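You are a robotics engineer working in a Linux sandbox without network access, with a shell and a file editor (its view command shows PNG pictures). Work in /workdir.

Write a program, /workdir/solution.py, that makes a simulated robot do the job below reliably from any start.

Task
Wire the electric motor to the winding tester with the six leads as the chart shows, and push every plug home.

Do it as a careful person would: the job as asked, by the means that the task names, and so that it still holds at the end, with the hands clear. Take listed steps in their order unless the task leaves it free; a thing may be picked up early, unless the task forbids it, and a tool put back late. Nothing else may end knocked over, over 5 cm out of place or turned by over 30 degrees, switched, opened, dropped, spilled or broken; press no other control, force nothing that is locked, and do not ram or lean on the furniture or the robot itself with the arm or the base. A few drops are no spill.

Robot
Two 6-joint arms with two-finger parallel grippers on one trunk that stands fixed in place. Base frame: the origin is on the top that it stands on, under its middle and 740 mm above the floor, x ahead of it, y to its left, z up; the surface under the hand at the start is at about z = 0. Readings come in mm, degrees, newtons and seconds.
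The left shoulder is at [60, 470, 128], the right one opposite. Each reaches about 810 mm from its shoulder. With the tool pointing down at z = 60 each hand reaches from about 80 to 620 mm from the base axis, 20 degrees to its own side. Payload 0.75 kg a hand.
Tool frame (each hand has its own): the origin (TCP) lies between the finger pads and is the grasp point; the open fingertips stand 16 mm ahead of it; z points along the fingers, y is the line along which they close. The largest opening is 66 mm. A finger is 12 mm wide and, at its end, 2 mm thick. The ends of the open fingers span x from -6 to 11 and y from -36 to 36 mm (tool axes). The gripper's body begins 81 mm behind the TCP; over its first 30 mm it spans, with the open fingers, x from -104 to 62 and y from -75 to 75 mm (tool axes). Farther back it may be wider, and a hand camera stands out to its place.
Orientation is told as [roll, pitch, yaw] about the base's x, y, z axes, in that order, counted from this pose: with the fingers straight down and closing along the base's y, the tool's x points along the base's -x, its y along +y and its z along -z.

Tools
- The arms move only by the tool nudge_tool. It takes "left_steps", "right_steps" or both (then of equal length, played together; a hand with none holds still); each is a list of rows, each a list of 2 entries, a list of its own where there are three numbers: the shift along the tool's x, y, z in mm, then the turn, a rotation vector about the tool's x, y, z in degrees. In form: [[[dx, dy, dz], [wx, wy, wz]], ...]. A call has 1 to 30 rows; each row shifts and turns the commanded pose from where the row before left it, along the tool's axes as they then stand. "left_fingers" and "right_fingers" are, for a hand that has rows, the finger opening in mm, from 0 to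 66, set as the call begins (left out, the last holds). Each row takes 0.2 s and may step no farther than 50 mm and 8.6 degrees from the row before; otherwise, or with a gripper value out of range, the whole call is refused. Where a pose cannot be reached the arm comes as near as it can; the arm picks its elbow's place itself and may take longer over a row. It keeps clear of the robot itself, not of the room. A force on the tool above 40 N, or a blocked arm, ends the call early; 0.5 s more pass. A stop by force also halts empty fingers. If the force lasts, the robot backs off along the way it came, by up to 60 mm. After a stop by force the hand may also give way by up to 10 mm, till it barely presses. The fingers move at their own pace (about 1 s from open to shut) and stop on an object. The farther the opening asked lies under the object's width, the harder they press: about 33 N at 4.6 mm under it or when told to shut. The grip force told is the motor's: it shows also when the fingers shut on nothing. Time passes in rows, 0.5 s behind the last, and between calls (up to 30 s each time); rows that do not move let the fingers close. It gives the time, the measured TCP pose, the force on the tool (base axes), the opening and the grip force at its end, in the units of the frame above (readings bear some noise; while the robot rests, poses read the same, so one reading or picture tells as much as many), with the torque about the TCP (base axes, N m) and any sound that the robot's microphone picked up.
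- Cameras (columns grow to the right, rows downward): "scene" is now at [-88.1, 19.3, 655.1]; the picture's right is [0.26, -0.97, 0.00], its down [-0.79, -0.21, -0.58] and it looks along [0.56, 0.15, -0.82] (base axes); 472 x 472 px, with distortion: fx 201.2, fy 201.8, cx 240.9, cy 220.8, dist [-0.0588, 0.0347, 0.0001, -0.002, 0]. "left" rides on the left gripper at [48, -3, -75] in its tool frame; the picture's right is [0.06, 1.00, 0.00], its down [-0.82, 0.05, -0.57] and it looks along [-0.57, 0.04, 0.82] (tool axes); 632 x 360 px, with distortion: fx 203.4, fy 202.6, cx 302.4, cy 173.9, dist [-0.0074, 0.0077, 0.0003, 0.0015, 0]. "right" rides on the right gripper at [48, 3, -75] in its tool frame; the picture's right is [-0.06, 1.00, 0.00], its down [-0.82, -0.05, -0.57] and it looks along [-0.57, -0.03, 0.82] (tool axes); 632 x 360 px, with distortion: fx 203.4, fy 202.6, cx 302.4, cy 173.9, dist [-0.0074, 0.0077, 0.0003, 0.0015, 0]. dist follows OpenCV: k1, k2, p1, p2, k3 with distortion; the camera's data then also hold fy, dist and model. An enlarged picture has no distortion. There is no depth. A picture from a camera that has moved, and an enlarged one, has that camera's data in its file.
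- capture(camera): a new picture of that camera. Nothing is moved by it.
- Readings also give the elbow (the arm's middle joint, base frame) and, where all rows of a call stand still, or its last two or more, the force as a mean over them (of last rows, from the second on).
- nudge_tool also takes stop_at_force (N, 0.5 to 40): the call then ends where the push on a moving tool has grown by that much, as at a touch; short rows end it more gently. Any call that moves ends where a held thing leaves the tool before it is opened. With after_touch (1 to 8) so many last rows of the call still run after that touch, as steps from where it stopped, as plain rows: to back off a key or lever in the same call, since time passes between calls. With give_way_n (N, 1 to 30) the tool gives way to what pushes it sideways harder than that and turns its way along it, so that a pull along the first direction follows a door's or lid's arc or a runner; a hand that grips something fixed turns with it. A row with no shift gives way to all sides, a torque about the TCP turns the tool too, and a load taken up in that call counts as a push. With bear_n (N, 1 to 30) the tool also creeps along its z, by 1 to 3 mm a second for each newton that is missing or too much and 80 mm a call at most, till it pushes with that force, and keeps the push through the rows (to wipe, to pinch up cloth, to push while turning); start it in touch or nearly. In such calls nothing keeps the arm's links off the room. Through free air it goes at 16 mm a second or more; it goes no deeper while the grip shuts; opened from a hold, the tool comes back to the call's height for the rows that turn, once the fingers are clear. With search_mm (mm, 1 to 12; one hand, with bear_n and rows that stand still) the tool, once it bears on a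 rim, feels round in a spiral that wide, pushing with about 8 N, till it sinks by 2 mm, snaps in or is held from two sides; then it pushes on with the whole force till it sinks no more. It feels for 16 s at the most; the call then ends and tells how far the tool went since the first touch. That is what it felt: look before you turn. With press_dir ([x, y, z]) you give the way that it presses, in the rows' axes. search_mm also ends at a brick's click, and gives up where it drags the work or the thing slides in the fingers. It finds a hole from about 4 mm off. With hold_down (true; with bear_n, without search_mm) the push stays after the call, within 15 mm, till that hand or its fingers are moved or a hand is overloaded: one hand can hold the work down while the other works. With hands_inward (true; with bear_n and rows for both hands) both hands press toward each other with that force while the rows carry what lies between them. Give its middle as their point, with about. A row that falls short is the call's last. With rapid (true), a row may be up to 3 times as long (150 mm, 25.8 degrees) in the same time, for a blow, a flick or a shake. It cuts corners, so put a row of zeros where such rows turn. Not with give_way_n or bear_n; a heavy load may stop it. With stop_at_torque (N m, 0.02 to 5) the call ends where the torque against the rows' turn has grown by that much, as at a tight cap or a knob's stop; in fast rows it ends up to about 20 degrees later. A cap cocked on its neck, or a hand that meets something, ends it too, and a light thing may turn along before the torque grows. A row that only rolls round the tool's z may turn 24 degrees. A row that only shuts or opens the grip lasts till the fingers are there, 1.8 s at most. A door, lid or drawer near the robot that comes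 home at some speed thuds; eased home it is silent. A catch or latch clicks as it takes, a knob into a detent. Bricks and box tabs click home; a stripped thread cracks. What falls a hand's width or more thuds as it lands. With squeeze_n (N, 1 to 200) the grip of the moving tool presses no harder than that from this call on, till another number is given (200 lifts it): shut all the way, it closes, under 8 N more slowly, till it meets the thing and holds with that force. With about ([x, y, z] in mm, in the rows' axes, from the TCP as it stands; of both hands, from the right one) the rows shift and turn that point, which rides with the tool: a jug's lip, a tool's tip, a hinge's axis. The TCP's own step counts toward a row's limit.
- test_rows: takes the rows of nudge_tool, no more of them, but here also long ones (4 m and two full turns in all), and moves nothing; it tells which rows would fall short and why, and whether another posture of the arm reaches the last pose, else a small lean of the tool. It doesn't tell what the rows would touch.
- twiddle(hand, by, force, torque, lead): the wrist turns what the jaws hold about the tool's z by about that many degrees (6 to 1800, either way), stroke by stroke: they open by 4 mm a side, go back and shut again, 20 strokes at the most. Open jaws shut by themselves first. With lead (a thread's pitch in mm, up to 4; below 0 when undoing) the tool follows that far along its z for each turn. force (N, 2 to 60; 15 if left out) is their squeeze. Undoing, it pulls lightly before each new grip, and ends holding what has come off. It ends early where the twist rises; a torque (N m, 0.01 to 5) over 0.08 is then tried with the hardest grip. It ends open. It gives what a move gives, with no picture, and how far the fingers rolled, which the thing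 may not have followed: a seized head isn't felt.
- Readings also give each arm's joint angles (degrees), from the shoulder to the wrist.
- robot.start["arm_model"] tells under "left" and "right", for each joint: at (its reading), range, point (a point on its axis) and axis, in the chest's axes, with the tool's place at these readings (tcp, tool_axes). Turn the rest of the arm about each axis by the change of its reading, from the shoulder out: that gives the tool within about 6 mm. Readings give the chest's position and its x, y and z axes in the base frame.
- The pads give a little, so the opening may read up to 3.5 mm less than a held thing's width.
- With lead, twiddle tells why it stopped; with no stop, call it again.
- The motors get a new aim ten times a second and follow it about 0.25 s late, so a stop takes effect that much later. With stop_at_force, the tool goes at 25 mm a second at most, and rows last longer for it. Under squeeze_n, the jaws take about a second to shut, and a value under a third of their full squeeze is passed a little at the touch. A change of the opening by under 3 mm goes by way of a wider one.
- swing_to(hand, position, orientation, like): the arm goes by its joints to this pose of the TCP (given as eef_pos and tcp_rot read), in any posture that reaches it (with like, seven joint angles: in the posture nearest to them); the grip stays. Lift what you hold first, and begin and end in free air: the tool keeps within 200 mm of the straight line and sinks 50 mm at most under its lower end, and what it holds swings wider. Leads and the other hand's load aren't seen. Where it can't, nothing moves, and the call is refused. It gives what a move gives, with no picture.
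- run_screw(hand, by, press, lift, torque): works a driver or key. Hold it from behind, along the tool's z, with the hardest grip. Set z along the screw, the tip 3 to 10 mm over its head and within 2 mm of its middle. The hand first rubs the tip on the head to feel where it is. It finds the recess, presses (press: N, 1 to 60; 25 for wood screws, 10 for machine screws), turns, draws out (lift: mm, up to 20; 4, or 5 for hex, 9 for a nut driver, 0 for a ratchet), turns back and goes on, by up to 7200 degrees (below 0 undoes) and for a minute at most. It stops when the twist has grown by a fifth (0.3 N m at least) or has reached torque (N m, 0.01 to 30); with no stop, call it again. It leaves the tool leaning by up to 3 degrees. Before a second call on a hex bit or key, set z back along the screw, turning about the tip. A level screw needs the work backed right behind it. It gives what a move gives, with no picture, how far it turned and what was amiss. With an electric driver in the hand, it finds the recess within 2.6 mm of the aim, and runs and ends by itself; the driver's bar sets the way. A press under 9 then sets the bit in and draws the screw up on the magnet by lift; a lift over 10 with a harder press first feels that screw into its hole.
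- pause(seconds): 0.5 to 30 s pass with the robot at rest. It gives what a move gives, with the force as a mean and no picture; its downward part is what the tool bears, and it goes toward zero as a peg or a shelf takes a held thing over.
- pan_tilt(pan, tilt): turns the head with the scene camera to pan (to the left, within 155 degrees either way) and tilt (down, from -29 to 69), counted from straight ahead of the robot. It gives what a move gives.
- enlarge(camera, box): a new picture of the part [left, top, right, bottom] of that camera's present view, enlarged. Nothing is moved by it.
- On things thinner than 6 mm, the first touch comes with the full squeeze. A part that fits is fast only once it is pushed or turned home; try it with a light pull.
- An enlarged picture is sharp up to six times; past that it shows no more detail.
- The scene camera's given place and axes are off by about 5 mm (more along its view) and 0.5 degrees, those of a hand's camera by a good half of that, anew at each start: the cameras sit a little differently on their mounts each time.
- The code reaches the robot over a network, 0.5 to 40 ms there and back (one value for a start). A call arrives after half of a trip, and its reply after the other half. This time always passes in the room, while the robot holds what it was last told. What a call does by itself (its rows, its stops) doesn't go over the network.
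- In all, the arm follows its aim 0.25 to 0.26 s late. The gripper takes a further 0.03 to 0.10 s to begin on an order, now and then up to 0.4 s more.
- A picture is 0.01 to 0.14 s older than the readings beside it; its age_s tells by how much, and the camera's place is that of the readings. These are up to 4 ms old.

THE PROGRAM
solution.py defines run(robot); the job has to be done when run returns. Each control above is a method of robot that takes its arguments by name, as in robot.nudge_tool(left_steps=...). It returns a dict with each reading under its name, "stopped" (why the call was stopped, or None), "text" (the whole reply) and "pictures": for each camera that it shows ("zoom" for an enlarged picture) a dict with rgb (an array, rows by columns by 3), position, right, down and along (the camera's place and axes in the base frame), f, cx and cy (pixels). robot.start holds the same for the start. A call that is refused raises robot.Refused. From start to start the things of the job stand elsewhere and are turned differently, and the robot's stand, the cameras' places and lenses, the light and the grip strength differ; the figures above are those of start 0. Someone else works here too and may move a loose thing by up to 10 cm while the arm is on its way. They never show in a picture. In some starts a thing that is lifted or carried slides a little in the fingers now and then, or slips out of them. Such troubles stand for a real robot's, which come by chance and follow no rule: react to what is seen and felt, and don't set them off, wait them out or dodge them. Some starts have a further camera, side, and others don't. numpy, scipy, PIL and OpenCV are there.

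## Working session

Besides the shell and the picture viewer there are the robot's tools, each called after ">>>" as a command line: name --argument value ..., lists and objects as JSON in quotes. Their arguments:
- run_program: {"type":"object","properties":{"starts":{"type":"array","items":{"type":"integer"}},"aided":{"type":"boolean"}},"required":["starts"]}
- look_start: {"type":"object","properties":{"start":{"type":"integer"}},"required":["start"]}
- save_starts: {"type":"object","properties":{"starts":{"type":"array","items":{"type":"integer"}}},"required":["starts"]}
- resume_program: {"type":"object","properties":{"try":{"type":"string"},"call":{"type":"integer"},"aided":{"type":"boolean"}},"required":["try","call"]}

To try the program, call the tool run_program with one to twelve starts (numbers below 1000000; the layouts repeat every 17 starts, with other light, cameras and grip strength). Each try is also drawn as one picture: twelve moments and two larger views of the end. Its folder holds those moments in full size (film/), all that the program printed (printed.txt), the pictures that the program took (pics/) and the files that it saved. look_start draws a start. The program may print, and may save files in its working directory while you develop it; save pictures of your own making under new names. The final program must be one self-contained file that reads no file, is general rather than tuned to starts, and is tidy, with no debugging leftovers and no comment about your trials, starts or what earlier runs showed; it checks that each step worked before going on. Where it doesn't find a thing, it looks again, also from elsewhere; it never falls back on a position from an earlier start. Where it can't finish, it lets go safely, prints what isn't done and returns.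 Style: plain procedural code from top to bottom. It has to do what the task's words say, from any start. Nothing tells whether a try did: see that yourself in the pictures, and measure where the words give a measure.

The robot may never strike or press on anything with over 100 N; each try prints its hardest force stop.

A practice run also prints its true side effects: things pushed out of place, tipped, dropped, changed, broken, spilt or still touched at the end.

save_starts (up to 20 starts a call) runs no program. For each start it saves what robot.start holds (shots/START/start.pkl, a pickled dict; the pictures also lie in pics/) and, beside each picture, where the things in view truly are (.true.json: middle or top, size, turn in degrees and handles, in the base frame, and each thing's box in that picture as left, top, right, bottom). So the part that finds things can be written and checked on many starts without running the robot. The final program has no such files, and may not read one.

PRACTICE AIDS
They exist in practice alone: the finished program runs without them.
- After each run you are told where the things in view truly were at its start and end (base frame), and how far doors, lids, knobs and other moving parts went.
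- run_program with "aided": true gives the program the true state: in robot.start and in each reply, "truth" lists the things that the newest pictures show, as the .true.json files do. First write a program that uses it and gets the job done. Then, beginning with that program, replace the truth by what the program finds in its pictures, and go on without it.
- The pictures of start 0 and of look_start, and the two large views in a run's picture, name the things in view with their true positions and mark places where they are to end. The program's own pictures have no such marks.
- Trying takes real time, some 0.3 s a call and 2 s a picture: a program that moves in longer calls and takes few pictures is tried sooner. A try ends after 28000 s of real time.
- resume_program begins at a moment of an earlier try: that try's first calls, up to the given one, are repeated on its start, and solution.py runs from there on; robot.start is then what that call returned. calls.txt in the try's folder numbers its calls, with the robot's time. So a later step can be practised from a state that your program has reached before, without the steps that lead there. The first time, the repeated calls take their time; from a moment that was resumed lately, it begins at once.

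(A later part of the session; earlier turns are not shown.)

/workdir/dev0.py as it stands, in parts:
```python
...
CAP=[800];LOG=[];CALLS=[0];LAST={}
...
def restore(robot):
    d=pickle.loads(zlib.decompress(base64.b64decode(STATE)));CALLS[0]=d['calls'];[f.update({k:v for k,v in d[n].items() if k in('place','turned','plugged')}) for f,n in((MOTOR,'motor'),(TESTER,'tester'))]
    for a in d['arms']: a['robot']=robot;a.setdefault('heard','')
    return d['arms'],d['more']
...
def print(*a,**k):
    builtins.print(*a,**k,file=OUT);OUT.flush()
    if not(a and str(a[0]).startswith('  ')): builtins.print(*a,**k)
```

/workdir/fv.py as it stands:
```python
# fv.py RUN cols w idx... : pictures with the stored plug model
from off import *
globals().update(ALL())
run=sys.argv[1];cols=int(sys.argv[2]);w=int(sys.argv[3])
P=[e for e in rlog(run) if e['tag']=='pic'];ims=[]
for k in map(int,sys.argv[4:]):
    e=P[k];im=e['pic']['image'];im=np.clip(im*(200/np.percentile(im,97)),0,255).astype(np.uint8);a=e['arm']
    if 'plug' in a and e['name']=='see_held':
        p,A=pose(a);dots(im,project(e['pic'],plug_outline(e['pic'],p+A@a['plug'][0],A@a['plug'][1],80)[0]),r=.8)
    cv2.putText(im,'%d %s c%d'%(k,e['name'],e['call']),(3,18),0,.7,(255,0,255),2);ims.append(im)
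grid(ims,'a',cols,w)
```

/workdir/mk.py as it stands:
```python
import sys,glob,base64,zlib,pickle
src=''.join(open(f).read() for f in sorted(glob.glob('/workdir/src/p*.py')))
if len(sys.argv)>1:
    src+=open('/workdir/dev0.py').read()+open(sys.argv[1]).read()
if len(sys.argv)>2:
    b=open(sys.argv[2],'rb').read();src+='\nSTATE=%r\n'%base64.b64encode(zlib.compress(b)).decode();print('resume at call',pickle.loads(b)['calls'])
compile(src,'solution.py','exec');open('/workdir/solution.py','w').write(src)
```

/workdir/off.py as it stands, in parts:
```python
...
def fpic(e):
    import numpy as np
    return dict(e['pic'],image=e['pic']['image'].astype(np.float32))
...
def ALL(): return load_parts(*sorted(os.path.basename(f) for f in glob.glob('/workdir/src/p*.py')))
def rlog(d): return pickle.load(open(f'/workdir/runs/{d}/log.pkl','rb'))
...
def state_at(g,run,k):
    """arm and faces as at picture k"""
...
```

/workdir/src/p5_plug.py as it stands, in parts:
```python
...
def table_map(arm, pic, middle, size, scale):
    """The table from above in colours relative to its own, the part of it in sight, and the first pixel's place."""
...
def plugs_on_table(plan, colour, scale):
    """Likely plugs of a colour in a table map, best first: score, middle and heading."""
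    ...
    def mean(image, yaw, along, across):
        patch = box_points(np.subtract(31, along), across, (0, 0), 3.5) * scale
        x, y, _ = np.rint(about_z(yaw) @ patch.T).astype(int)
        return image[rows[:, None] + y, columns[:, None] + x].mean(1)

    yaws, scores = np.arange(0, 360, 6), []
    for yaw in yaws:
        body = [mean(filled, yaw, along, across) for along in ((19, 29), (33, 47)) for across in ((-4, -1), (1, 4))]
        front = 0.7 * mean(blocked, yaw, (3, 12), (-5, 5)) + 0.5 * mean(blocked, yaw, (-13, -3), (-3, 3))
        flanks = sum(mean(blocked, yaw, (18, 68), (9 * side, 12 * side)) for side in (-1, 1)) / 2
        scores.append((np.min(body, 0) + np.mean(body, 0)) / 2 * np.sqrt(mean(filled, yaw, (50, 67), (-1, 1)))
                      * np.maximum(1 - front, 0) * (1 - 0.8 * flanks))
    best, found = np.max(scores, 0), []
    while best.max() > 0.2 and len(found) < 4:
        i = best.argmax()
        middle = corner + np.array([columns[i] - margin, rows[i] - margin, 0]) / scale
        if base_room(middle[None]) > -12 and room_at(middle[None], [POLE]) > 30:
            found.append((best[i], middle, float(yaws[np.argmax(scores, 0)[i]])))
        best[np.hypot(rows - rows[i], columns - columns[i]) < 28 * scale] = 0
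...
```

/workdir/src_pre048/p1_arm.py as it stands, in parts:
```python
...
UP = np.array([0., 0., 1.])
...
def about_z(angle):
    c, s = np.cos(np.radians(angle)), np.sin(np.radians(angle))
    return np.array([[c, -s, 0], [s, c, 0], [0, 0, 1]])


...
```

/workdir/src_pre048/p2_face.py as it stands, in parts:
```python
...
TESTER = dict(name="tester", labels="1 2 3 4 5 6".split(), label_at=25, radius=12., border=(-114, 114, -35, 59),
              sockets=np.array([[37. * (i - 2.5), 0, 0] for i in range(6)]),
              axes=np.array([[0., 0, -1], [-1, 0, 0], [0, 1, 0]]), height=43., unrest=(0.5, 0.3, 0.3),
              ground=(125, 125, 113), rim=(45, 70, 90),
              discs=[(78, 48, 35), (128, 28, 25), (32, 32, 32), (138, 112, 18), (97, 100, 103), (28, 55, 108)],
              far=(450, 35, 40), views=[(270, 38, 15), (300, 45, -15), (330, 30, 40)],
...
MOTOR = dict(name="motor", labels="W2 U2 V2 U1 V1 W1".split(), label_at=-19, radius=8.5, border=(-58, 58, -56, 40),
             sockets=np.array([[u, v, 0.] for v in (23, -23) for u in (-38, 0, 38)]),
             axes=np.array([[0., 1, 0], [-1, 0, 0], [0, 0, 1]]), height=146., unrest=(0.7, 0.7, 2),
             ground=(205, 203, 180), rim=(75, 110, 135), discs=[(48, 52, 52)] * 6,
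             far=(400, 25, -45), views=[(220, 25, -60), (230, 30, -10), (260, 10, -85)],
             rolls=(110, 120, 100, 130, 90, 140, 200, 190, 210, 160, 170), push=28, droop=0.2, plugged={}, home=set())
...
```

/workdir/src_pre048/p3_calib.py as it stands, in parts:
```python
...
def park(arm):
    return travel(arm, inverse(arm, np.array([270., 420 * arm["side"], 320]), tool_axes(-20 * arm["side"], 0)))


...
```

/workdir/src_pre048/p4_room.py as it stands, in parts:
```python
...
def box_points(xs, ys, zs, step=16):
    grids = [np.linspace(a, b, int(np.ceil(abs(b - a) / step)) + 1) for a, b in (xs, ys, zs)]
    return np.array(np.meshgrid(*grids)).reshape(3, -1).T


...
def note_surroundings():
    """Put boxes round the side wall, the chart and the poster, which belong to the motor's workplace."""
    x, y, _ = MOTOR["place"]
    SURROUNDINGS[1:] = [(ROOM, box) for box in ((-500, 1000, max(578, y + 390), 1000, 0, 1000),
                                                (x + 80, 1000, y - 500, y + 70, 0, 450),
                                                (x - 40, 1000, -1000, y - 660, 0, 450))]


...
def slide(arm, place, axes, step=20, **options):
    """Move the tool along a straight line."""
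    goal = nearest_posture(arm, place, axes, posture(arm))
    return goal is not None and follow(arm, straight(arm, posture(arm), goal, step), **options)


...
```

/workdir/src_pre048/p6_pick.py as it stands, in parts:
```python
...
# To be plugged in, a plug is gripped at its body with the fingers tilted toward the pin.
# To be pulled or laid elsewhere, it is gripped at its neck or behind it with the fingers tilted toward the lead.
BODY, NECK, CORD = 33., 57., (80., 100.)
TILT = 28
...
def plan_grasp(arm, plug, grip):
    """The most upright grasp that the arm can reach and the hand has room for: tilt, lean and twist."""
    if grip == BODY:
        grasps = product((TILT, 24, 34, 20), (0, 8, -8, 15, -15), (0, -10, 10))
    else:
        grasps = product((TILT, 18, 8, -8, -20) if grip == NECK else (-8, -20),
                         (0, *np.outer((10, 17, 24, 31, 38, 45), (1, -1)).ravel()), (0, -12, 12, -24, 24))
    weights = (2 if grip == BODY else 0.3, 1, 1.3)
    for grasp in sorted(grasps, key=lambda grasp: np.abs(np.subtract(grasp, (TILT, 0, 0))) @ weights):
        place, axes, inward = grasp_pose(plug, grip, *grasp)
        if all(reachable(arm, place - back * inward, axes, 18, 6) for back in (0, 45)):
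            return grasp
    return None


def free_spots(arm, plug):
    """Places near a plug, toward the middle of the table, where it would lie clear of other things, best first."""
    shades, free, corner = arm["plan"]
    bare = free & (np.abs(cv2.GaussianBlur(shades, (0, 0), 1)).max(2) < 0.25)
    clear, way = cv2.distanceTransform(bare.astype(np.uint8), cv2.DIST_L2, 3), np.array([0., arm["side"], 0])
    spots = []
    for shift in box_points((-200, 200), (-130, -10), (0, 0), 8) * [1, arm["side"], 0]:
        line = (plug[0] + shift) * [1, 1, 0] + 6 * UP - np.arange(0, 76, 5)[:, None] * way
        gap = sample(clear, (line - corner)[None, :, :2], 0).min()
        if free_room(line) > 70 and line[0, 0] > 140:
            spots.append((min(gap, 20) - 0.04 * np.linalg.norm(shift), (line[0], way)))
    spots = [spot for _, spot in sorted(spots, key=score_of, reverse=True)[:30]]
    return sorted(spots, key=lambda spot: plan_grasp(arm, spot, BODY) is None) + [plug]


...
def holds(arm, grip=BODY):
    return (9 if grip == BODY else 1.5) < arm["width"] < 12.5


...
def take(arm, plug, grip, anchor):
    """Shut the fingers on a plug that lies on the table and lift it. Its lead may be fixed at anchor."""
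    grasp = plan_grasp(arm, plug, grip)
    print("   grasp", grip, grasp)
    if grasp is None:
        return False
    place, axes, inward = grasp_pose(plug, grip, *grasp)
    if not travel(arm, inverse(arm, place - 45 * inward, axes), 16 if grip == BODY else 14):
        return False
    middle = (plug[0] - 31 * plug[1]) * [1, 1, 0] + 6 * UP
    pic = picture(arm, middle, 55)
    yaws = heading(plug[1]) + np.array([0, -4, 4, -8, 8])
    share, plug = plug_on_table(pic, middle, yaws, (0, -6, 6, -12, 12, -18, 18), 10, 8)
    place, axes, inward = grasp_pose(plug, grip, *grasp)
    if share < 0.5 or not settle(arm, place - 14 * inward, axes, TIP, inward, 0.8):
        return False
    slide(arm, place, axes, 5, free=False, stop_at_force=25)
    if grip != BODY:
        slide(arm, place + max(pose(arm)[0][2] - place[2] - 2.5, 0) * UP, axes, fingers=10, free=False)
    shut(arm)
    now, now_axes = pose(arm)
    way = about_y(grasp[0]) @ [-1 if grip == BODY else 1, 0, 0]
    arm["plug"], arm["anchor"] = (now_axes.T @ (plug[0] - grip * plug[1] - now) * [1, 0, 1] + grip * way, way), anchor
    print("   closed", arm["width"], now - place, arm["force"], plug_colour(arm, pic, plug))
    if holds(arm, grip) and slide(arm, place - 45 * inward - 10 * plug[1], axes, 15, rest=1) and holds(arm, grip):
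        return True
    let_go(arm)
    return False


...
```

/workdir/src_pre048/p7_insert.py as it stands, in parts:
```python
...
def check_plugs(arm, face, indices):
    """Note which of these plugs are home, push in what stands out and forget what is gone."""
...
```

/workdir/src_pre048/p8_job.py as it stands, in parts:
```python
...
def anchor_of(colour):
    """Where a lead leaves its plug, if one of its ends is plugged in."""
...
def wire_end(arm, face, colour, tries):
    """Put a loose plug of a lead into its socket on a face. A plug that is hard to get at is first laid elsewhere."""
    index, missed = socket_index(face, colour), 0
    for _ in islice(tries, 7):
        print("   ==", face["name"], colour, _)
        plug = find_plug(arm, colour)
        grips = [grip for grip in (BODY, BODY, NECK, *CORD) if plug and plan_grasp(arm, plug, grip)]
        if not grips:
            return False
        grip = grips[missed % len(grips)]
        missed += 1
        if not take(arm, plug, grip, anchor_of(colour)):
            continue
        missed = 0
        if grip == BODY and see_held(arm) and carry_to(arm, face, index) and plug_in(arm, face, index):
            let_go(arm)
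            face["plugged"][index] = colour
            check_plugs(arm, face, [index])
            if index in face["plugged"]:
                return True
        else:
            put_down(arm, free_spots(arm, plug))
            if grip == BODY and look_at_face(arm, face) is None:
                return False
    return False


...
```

View /workdir/v/b.png

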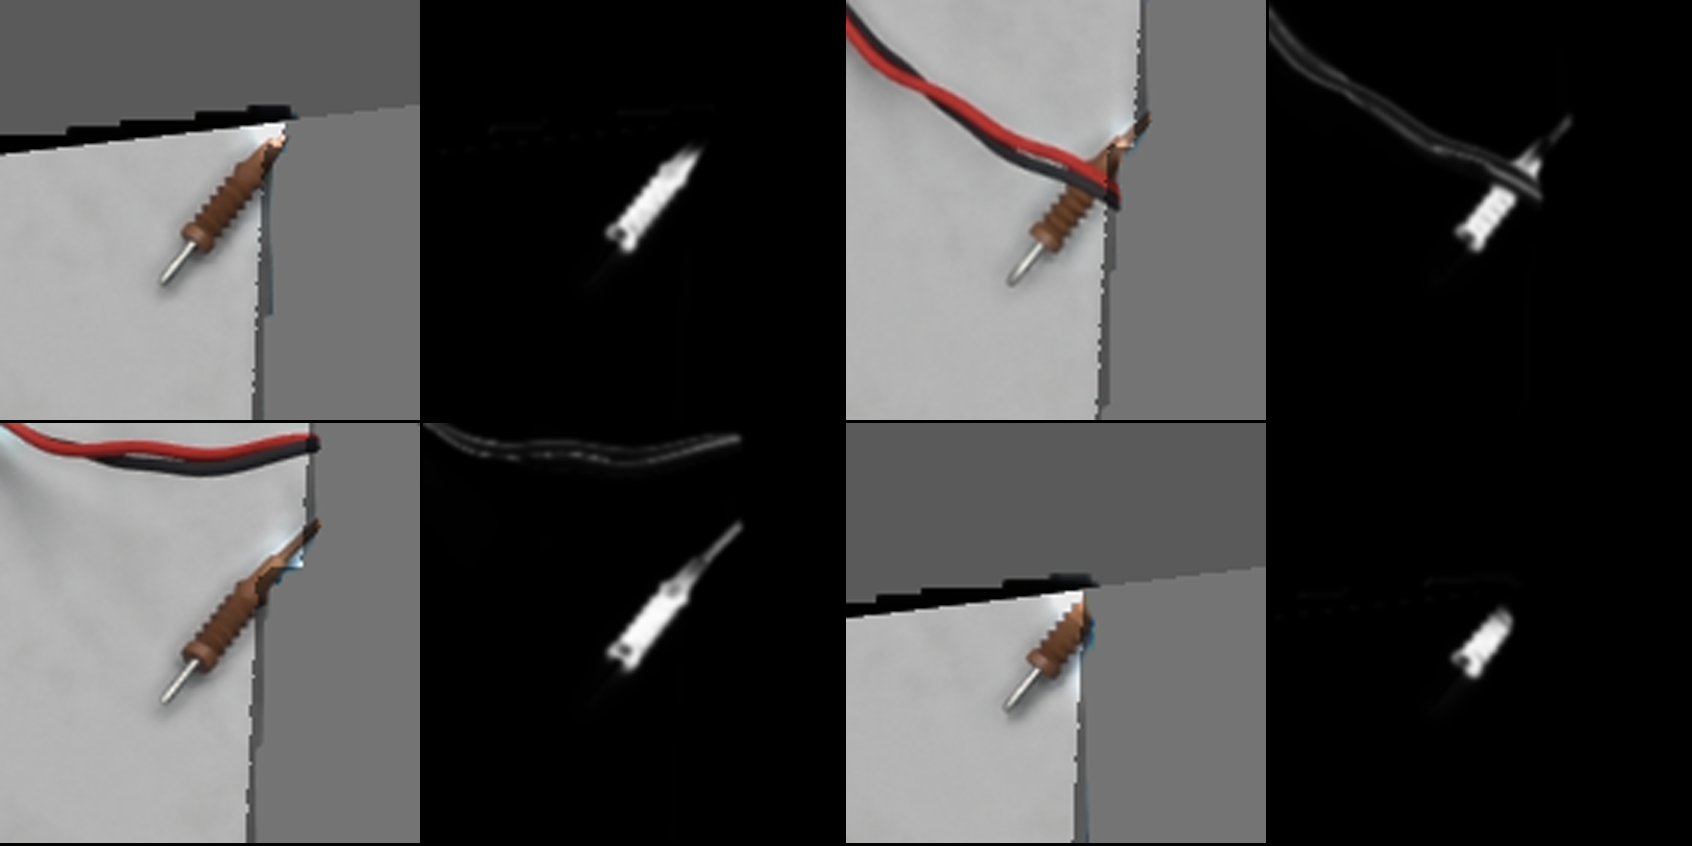

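```bash
cd /workdir && python - <<'E'
def sub(f,a,b):
    s=open(f).read();assert s.count(a)==1,(f,a,s.count(a));open(f,'w').write(s.replace(a,b))
sub('src/p5_plug.py','''np.sqrt(mean(filled, yaw, (50, 67), (-1, 1)))''','''np.sqrt(mean(blocked, yaw, (50, 67), (-1, 1)))''')
sub('src/p6_pick.py','''# To be pulled or laid elsewhere, it is gripped at its neck or behind it with the fingers tilted toward the lead.
BODY, NECK, CORD = 33., 57., (80., 100.)''','''# To be pulled or laid elsewhere, it is gripped at its neck, cord or point with the fingers turned toward the lead.
BODY, NECK, CORD, POINT = 33., 57., (80., 100.), 7.''')
sub('src/p6_pick.py','''        grasps = product((TILT, 18, 8, -8, -20) if grip == NECK else (-8, -20),''','''        grasps = product((-8, -20) if grip in CORD else (TILT, 18, 8, -8, -20) if grip == NECK else (TILT, 18, 38, 8),''')
sub('src/p6_pick.py','''    if holds(arm, grip) and slide(arm, place - 45 * inward - 10 * plug[1], axes, 15, rest=1) and holds(arm, grip):''',
'''    lifted = place - 45 * inward + (10 if grip == POINT else -10) * plug[1]
    if holds(arm, grip) and slide(arm, lifted, axes, 15, rest=1) and holds(arm, grip):''')
sub('src/p6_pick.py','''    """Places near a plug, toward the middle of the table, where it would lie clear of other things, best first."""''',
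'''    """Places within its lead's reach where the held plug would lie clear of other things, best first."""''')
sub('src/p6_pick.py','''    spots = []
    for shift in box_points((-200, 200), (-130, -10), (0, 0), 8) * [1, arm["side"], 0]:
        line = (plug[0] + shift) * [1, 1, 0] + 6 * UP - np.arange(0, 76, 5)[:, None] * way
''','''    outmost = plug[0] @ way if arm["anchor"] is None else max(plug[0] @ way, min(arm["anchor"] @ way + 440, 340))
    spots = []
    for shift in box_points((-200, 200), (-130, -10), (0, 0), 8) * [1, arm["side"], 0]:
        line = [plug[0][0], 0, 6] + shift + (outmost - np.arange(0, 76, 5)[:, None]) * way
''')
sub('src/p8_job.py','(BODY, BODY, NECK, *CORD) if','(BODY, BODY, NECK, *CORD, POINT) if')
E
cat > t2.py <<'E'
from off import *
g=ALL();globals().update(g)
for k in (108,110,112,113):
    arm,e=state_at(g,'047_start83',k);pic=fpic(e)
    arm['plan']=plan=table_map(arm,pic,e['args'][0],(640,480),1.)
    print(k,plugs_on_table(plan,'brown',1.))
w=about_z(129)[:,0];plug=(np.array([340,175,6.])+31*w,w)
for grip in (BODY,NECK,80,100,POINT): print(grip,plan_grasp(arm,plug,grip))
arm,e=state_at(g,'047_start83',108);pic=fpic(e);arm['plan']=table_map(arm,pic,e['args'][0],(640,480),1.)
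arm['anchor']=anchor_of('brown');print(arm['anchor']);print([s[0] for s in free_spots(arm,plug)[:5]])
# feasibility near the motor
import itertools
for d in (8,15,25,40,60):
  row=''
  for yaw in range(0,360,20):
    w=about_z(yaw)[:,0]
    # nearest end d from the barrel front
    front=MOTOR['place'][0]-72
    mid=np.array([front-d-31*abs(w[0]),195,6.]);plug=(mid+31*w,w)
    row+=' '+next((n for n,gr in (('B',BODY),('N',NECK),('c',80.),('C',100.),('P',POINT)) if plan_grasp(arm,plug,gr)),'-')
  print(d,row,flush=True)
E
time python t2.py
```

```text
108 [(np.float64(0.4015602913675683), array([343.5, 173.5,   6. ]), 132.0)]
110 [(np.float64(0.30396189320453154), array([342.5, 173.5,   6. ]), 138.0), (np.float64(0.20929298390394765), array([351.5,  40.5,   6. ]), 216.0)]
112 [(np.float64(0.3925580005988533), array([342.5, 173.5,   6. ]), 132.0)]
113 [(np.float64(0.23378786664526552), array([339.5, 178.5,   6. ]), 132.0)]
33.0 None
57.0 None
80 None
100 None
7.0 (28, np.int64(17), 0)
[352.84267562  40.20884288  43.62010922]
[array([280.49106788, 330.        ,   6.        ]), array([280.49106788, 322.        ,   6.        ]), array([280.49106788, 314.        ,   6.        ]), array([272.49106788, 330.        ,   6.        ]), array([272.49106788, 322.        ,   6.        ])]
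8  B B B B N P P P P P P P P P c N B B
15  B B B B N N N N N N N N N P N B B B
25  B B B B N N N N N N N N N N N B B B
40  B B B B B N N N N N N N N N B B B B
60  B B B B B B B B B B B B B B B B B B
real	0m20.349s
user	0m20.295s
sys	0m0.280s
```

```bash
cd /workdir && cat > t3.py <<'E'
from off import *
import numpy as np
new=ALL()
old={};exec(''.join(open(f).read() for f in sorted(glob.glob('src_pre048/p*.py'))),old)
n=0;d=0
for run in sorted(glob.glob('runs/04[67]_*')):
    run=run[5:];P=[e for e in rlog(run) if e['tag']=='pic']
    for k,e in enumerate(P):
        if e['name']!='overlook' or k%2: continue
        out=[]
        for g in (old,new):
            for f,(p,A),pl in zip((g['MOTOR'],g['TESTER']),e['faces'],e['plugged']): f['place'],f['turned'],f['plugged']=p,A,pl
            plan=g['table_map'](e['arm'],fpic(e),e['args'][0],(640,480),1.)
            out.append({c:g['plugs_on_table'](plan,c,1.)[:3] for c in g['COLOURS']})
        for c in out[0]:
            a,b=out[0][c],out[1][c];n+=1
            if bool(a)!=bool(b) or a and np.linalg.norm(a[0][1]-b[0][1])>12:
                d+=1;print(run,k,e['hand'],c,c in e['plugged'][e['hand']=='right'].values(),[(round(float(s),2),m[:2].round().tolist()) for s,m,_ in a],'->',[(round(float(s),2),m[:2].round().tolist()) for s,m,_ in b],flush=True)
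print(n,d)
E
nohup python t3.py > t3.out 2>&1 &
cat > e33.py <<'E'
def experiment(robot):
    (L,R),_=restore(robot);note_surroundings();CAP[0]=CALLS[0]+200
    print(wire_end(L,MOTOR,'brown',iter(range(7))),CALLS[0])
    check_plugs(L,MOTOR,list(MOTOR['plugged']));print(MOTOR['home'])
    park(L)
    check_plugs(R,TESTER,list(TESTER['plugged']));print(TESTER['home'])
    park(R)
E
python mk.py e33.py runs/047_start83/snap_m_brown_497.pkl; sed -n '495,499p' runs/047_start83/calls.txt | cut -c1-150
```

```text
resume at call 497
495 640.1 s nudge_tool
496 646.7 s nudge_tool
497 646.7 s enlarge
498 651.2 s nudge_tool
499 651.2 s enlarge
```

>>> resume_program --try "047_start83" --call 497

```text
start 83: the program ran to its end; ended at 732 s after 53 calls; force stops 0; side effects: none; picture: runs/048_start83/film.png
truly, at the start (base frame, mm): grey lead middle [111.0, -11.0, 2.0]; grey plug middle [149.0, 268.0, 6.0], turned 171.0 degrees; grey plug middle [72.0, -289.0, 6.0], turned 171.0 degrees; red lead middle [199.0, 97.0, 2.0]; red plug middle [197.0, 378.0, 6.0], turned 179.0 degrees; red plug middle [201.0, -184.0, 6.0], turned 179.0 degrees; brown lead middle [238.0, 62.0, 2.0]; brown plug middle [239.0, 343.0, 6.0], turned 179.0 degrees; brown plug middle [239.0, -219.0, 6.0], turned 179.0 degrees; blue lead middle [267.0, 125.0, 2.0]; blue plug middle [267.0, 406.0, 6.0], turned 179.0 degrees; blue plug middle [269.0, -156.0, 6.0], turned 179.0 degrees; black lead middle [297.0, 28.0, 2.0]; black plug middle [297.0, 309.0, 6.0], turned 179.0 degrees; black plug middle [298.0, -253.0, 6.0], turned 179.0 degrees; yellow lead middle [366.0, 91.0, 2.0]
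truly, at the end (base frame, mm): grey lead middle [324.0, 26.0, 84.0]; grey plug middle [407.0, 164.0, 159.0], turned -23.0 degrees; grey plug middle [371.0, -110.0, 45.0], turned -94.0 degrees; red lead middle [330.0, 111.0, 90.0]; red plug middle [451.0, 204.0, 159.0], turned -69.0 degrees; red plug middle [379.0, 1.0, 45.0], turned -95.0 degrees; brown lead middle [357.0, 126.0, 133.0]; brown plug middle [404.0, 240.0, 160.0], turned 67.0 degrees; brown plug middle [382.0, 38.0, 45.0], turned -94.0 degrees; blue lead middle [348.0, 57.0, 124.0]; blue plug middle [449.0, 242.0, 159.0], turned -24.0 degrees; blue plug middle [370.0, -146.0, 45.0], turned -94.0 degrees; black lead middle [315.0, 96.0, 80.0]; black plug middle [405.0, 202.0, 159.0], turned -40.0 degrees; black plug middle [376.0, -36.0, 45.0], turned -95.0 degrees; yellow lead middle [365.0, 71.0, 146.0]
True 544
{0, 1, 2, 3, 4, 5}
{0, 1, 2, 3, 4, 5}
```

```bash
cd /workdir; cut -c1-140 runs/048_start83/out.txt | head -40; cat t3.out | cut -c1-220 | tail -60; python fv.py 048_start83 3 632 0 1 2 3 4 5
```

```text
   == motor brown 0
      [pic 0 call 499]
   candidate 0.43 [342.5 175.5   6. ] 132.0
      [pic 1 call 500]
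   on table 0.37 0.88 [341.27 176.52   6.25] 129 2
   on table 0.29 0.54 [344.76 172.61  10.06] -52 12
   grasp 7.0 (28, np.int64(17), 0)
      [pic 2 call 502]
   on table 0.50 0.95 [337.29 176.47   8.76] 129 4
   closed 2.8 [-0.61  0.12  0.46] [-2.   2.4  1.2] yellow
   == motor brown 1
      [pic 3 call 514]
   candidate 0.53 [268.5 304.5   6. ] 114.0
      [pic 4 call 515]
   on table 0.44 0.98 [267.76 304.84   9.42] 115 -2
   on table 0.33 0.64 [270.26 299.36   9.63] -66 -9
   grasp 33.0 (28, 0, 0)
      [pic 5 call 517]
   on table 0.43 0.97 [267.02 301.44   7.86] 114 2
   closed 10.8 [-1.48 -0.95 -1.17] [-0.3 -2.1 10.3] yellow
      [pic 6 call 522]
   held 0.97 [-23.29   0.34  24.04] [-50.74   0.34  26.63] [-24.47   0.    23.98]
   roll 110
   roll 110
      [pic 7 call 525]
   held 0.95 [-23.49   0.4   23.76] [-51.03   0.39  26.06] [-23.29   0.34  24.04]
   socket 0.61 [ 0.6 -0.6 -0. ]
   push 0.0 [-0.38 -0.23 -4.56] [-0.21  0.04  0.  ] -2.3035074936659075 
   push 0.0 [ 0.36 -0.28 -2.27] [-0.08  0.24 -0.  ] -1.7031188084352513 
   push 0.0 [ 0.2  -0.29 -0.14] [-0.05  0.42 -0.  ] -2.9023972548752535 
   push 0.0 [ 0.02 -0.5   0.12] [-0.14  0.65 -0.  ] -4.201107817932884 
   push 2.6 [ 0.1  -0.69  0.09] [-0.22  0.99 -0.  ] -9.504125104824658 
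   push 5.7 [0.48 0.42 4.87] [ 0.06  0.88 -0.  ] -3.6922207562336142 
   push 1.5 [0.19 0.31 6.81] [ 0.19  0.76 -0.  ] -4.7981681172322395 
   push 1.6 [0.19 0.64 9.86] [ 0.37  0.49 -0.  ] -6.286783757393756 
   push 0.0 [ 0.05  0.3  10.32] [ 0.42  0.35 -0.  ] -6.690168907631977 
   push 2.3 [-0.16 -0.32 10.7 ] [ 0.25  0.45 -0.  ] -8.794646776548023 
   push 4.8 [ 0.12 -0.57 11.19] [ 0.16  0.72 -0.  ] -9.282728580938667 
   push 7.0 [ 0.07 -0.33 12.02] [ 0.1   0.87 -0.  ] -11.588977483516695 
   push 8.8 [ 0.4  -0.16 15.26] [ 0.2  1.  -0. ] -8.902343075804234 snap
046_start53 10 left yellow False [] -> [(0.28, [448.0, 438.0])]
046_start53 10 left grey False [(0.25, [182.0, 358.0]), (0.22, [186.0, 208.0]), (0.22, [188.0, 320.0])] -> [(0.27, [182.0, 378.0]), (0.24, [184.0, 350.0]), (0.23, [186.0, 204.0])]
046_start53 10 left blue False [] -> [(0.2, [322.0, 454.0])]
046_start53 60 left grey False [(0.3, [186.0, 384.0]), (0.29, [182.0, 356.0]), (0.26, [190.0, 276.0])] -> [(0.3, [182.0, 358.0]), (0.27, [186.0, 386.0]), (0.26, [190.0, 276.0])]
046_start54 10 right yellow False [] -> [(0.35, [418.0, -332.0])]
046_start54 12 right yellow False [] -> [(0.24, [418.0, -326.0])]
046_start59 50 right red False [] -> [(0.25, [226.0, -202.0])]
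046_start61 32 right red False [(0.27, [146.0, -250.0])] -> [(0.37, [148.0, -262.0])]
046_start67 12 right red False [] -> [(0.26, [110.0, -282.0])]
046_start67 16 right red False [] -> [(0.26, [112.0, -282.0])]
046_start67 18 right red False [] -> [(0.26, [112.0, -282.0])]
046_start67 28 right red False [] -> [(0.28, [110.0, -284.0])]
046_start67 38 right red False [] -> [(0.27, [112.0, -284.0])]
046_start67 48 right red False [] -> [(0.28, [112.0, -284.0])]
046_start67 58 right red False [] -> [(0.27, [112.0, -282.0])]
047_start101 18 right red False [] -> [(0.24, [112.0, -280.0])]
047_start101 22 right red False [] -> [(0.23, [112.0, -278.0])]
047_start101 28 right grey False [(0.21, [168.0, -250.0])] -> [(0.27, [136.0, -216.0]), (0.21, [168.0, -250.0])]
047_start101 30 right red False [] -> [(0.23, [112.0, -280.0])]
047_start101 40 right red False [] -> [(0.26, [112.0, -280.0])]
047_start101 54 right red False [] -> [(0.21, [114.0, -280.0])]
047_start101 54 right blue True [] -> [(0.29, [608.0, -150.0])]
047_start101 68 right red False [] -> [(0.21, [114.0, -280.0])]
047_start101 68 right blue True [] -> [(0.28, [606.0, -148.0])]
047_start70 10 left yellow False [] -> [(0.28, [448.0, 440.0])]
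047_start73 10 left yellow False [] -> [(0.28, [456.0, 338.0])]
047_start74 42 right grey False [(0.43, [180.0, -148.0]), (0.42, [580.0, -134.0]), (0.38, [162.0, -108.0])] -> [(0.43, [580.0, -134.0]), (0.43, [180.0, -148.0]), (0.38, [162.0, -108.0])]
047_start74 60 right brown False [(0.21, [134.0, -246.0])] -> [(0.33, [132.0, -258.0])]
047_start78 18 right red False [(0.28, [148.0, -248.0])] -> [(0.38, [148.0, -262.0])]
047_start78 22 right red False [(0.23, [148.0, -248.0])] -> [(0.34, [148.0, -260.0])]
047_start78 52 right red False [(0.24, [148.0, -246.0])] -> [(0.36, [148.0, -260.0])]
047_start78 66 right red False [(0.26, [148.0, -248.0])] -> [(0.35, [148.0, -262.0])]
047_start83 32 right grey False [(0.39, [76.0, -280.0]), (0.37, [316.0, -326.0]), (0.34, [268.0, -326.0])] -> [(0.37, [316.0, -326.0]), (0.37, [76.0, -280.0]), (0.34, [268.0, -326.0])]
047_start83 90 left grey True [] -> [(0.22, [556.0, 178.0])]
047_start83 102 left brown False [] -> [(0.31, [344.0, 180.0])]
047_start83 108 left brown False [] -> [(0.4, [344.0, 174.0])]
047_start83 110 left brown False [(0.21, [352.0, 40.0])] -> [(0.3, [342.0, 174.0]), (0.21, [352.0, 40.0])]
047_start83 110 left grey True [(0.28, [382.0, 76.0]), (0.24, [602.0, 154.0]), (0.22, [546.0, 84.0])] -> [(0.3, [604.0, 152.0]), (0.27, [382.0, 76.0]), (0.27, [546.0, 82.0])]
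047_start83 112 left brown False [] -> [(0.39, [342.0, 174.0])]
047_start83 114 left brown False [] -> [(0.39, [342.0, 174.0])]
047_start83 126 left brown False [] -> [(0.37, [342.0, 176.0])]
047_start83 128 left brown False [(0.23, [350.0, 40.0])] -> [(0.3, [342.0, 174.0]), (0.23, [350.0, 40.0])]
047_start83 130 left brown False [] -> [(0.4, [342.0, 174.0])]
047_start83 132 left brown False [] -> [(0.39, [342.0, 176.0])]
047_start84 54 right blue True [] -> [(0.27, [602.0, -142.0])]
047_start84 68 right blue True [] -> [(0.29, [602.0, -144.0])]
1458 46
```

View /workdir/v/a.png

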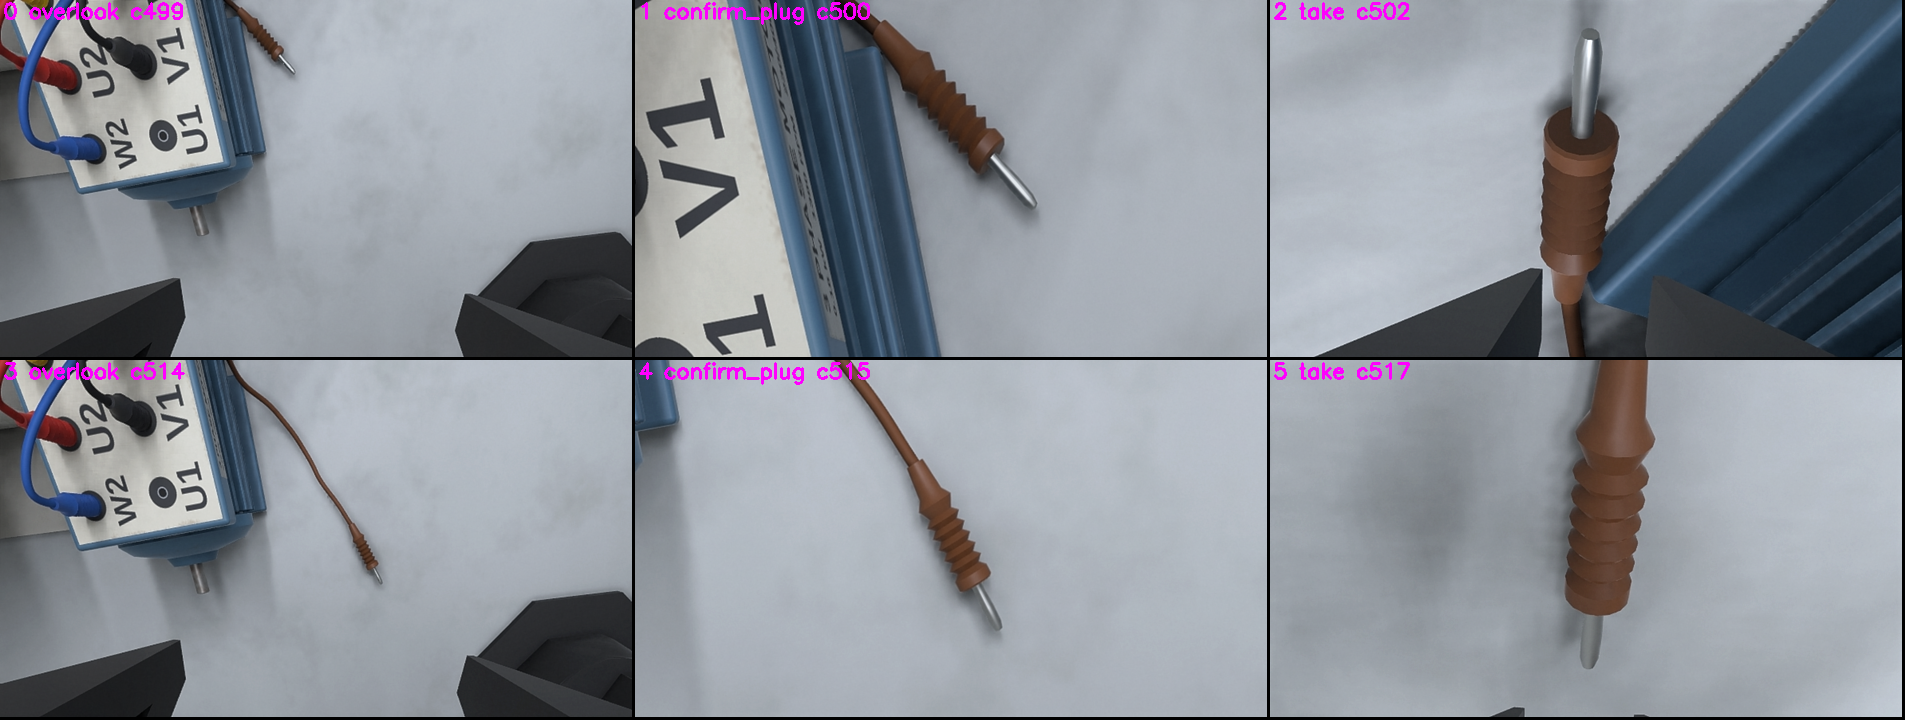

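```bash
cd /workdir && cp -r src src_v048; grep -n "motor blue" runs/047_start80/out.txt; awk '/== motor blue/{f=1} f{print; n++} n>62{exit}' runs/047_start80/out.txt | cut -c1-120; sed -n '340,362p' runs/047_start84/out.txt | cut -c1-200; python fv.py 047_start80 3 632 91 92 93 94
```

```text
440:   == motor blue 11
494:   == motor blue 12
   == motor blue 11
      [pic 88 call 429]
   candidate 0.41 [323.5 279.5   6. ] 84.0
      [pic 89 call 430]
   on table 0.38 0.96 [323.81 281.04   6.  ] 81 0
   on table 0.33 0.60 [322.83 274.9    9.91] -98 -8
   grasp 33.0 (28, 0, 0)
      [pic 90 call 432]
   on table 0.50 1.00 [322.43 284.86   7.1 ] 82 -1
   closed 10.8 [ 1.22 -0.81  2.92] [ 1.1 -4.2 12.7] blue
      [pic 91 call 439]
   held 0.97 [-24.06   0.63  28.53] [-50.96  -0.1   26.21] [-23.57   0.    28.04]
   roll 110
   roll 110
      [pic 92 call 442]
   held 0.91 [-23.83   0.54  27.86] [-51.09  -0.24  25.94] [-24.06   0.63  28.53]
   socket 0.57 [3.8 1.8 0. ]
   push 0.0 [ 0.64  0.48 -2.88] [ 0.38 -0.1   0.  ] -2.1067857535285763 
   push 1.0 [-0.06 -0.21 -1.96] [ 0.31 -0.01  0.  ] -3.2122957144128272 
   push 2.6 [-0.16 -0.31 -1.9 ] [0.17 0.1  0.  ] -5.221715073557872 
   push 5.5 [-0.19 -0.08 -1.55] [0.07 0.09 0.  ] -6.630447354139031 
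   push 7.0 [-0.15  0.28 -1.17] [ 0.05 -0.06  0.  ] -9.404782790627799 
   push 7.0 [-0.3   0.06 -1.1 ] [-0.08 -0.15 -0.  ] -9.910179562979735 
   push 7.0 [-0.25  0.06 -1.1 ] [-0.18 -0.23 -0.  ] -9.403942592849793 
   push 0.0 [ 1.27 -0.96  1.83] [ 0.77 -0.2   0.01] -3.0118035110648207 
   push 3.4 [1.   0.82 6.47] [1.05 0.37 0.01] -1.697894540512815 
   roll 110
      [pic 93 call 457]
   held 0.90 [-24.1    0.67  27.45] [-51.49  -0.03  25.14] [-23.83   0.54  27.86]
   socket 0.56 [3.8 1.8 0. ]
   push 0.0 [ 0.68 -0.21 -3.78] [0.27 0.23 0.  ] -1.8530990204359672 
   push 0.6 [ 0.19 -0.93 -3.98] [0.18 0.7  0.  ] -4.2197247605026575 
   push 3.9 [ 0.21 -0.91 -3.8 ] [0.1  1.15 0.01] -7.702874850400125 
   push 6.6 [ 0.17 -0.82 -3.7 ] [0.02 1.56 0.01] -9.693913167779922 
   push 7.0 [ 0.2  -0.86 -3.62] [-0.06  2.    0.01] -13.497455073517342 
   push 7.0 [ 0.25 -0.62 -3.55] [-0.06  2.33  0.01] -8.416256156285904 
   push 0.0 [ 0.48 -0.08  3.62] [0.24 0.06 0.  ] -3.4047723638412974 
   push 4.4 [0.24 0.84 8.09] [0.18 0.49 0.  ] -1.4017819576473622 
   roll 110
      [pic 94 call 469]
   held 0.92 [-24.27   0.65  27.39] [-51.67  -0.08  24.76] [-24.1    0.67  27.45]
   socket 0.57 [4.  1.6 0. ]
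   push 0.0 [ 0.32  0.39 -5.09] [ 0.22 -0.12  0.  ] -0.04052042100910018 
   push 0.0 [-0.1  -0.5  -1.98] [0.08 0.09 0.  ] -2.807809886225474 
   push 0.0 [-0.41 -1.06 -2.04] [-0.32  0.5  -0.  ] -3.295729580149232 
   push 3.1 [-0.16 -0.66 -1.81] [-0.53  0.77 -0.  ] -2.4634276361778205 
   push 5.7 [ 0.12 -0.02 -1.39] [-0.48  0.81 -0.  ] -10.693178491562739 
   push 7.0 [ 0.1   0.16 -1.08] [-0.4   0.75 -0.  ] -9.921621527321367 
   push 7.0 [-0.    0.22 -1.07] [-0.36  0.65 -0.  ] -10.325606622795382 
   push 7.0 [-0.09  0.36 -0.93] [-0.33  0.47 -0.  ] -9.63006435142281 
   push 0.0 [ 0.44 -0.53  1.48] [ 0.31 -0.16  0.  ] -3.0026608143514943 
   push 3.7 [-0.02  1.41  7.67] [0.02 0.49 0.  ] -2.2958997580940146 
      [pic 95 call 486]
   face 0.95 of 0.54 [0.04 0.07 0.04] [ 0.03  0.05 -0.03]
   == motor blue 12
      [pic 96 call 488]
   candidate 0.47 [359.5 261.5   6. ] 96.0
      [pic 97 call 489]
   on table 0.45 0.98 [359.35 262.63   6.11] 96 -1
   on table 0.36 0.57 [359.49 256.66   9.97] -84 -5
   grasp 33.0 (28, -15, 0)
      [pic 98 call 491]
   on table 0.49 0.97 [358.58 267.08   7.19] 95 -1
   grasp 57.0 (28, np.int64(24), 0)
      [pic 78 call 323]
   on table 0.29 1.00 [321.74 283.     6.2 ] 54 1
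    left hand: stopped in row 3 (left hand): the force on the tool changed by as much as was asked; the commanded pose now lies on the row's line, as far along as the tool got
   closed 5.5 [ 3.85 -2.34  7.47] [-1.8  2.2  0.4] yellow
   == motor yellow 8
      [pic 79 call 334]
   candidate 0.43 [208.5 270.5   6. ] 36.0
      [pic 80 call 335]
   on table 0.43 0.96 [209.43 271.21   5.82] 33 -1
   on table 0.38 0.63 [204.37 267.91   5.74] -146 2
   grasp 33.0 (28, 0, 0)
      [pic 81 call 337]
   on table 0.36 0.98 [207.03 271.39   6.66] 33 -3
    left hand: stopped in row 1 (left hand): the force on the tool passed its limit at 40 N (the readings are from after the stop); the commanded pose is now the measured one
   closed 11.3 [-0.54  1.14  1.74] [-0.9  0.7  2.7] yellow
      [pic 82 call 346]
   held 0.97 [-23.47   0.8   27.46] [-50.76   0.95  26.57] [-23.7    0.    26.74]
   roll 110
   roll 110
      [pic 83 call 349]
   held 0.92 [-23.88   0.56  27.28] [-51.28   0.49  25.56] [-23.47   0.8   27.46]
   socket 0.64 [ 1.8  0.8 -0. ]
```

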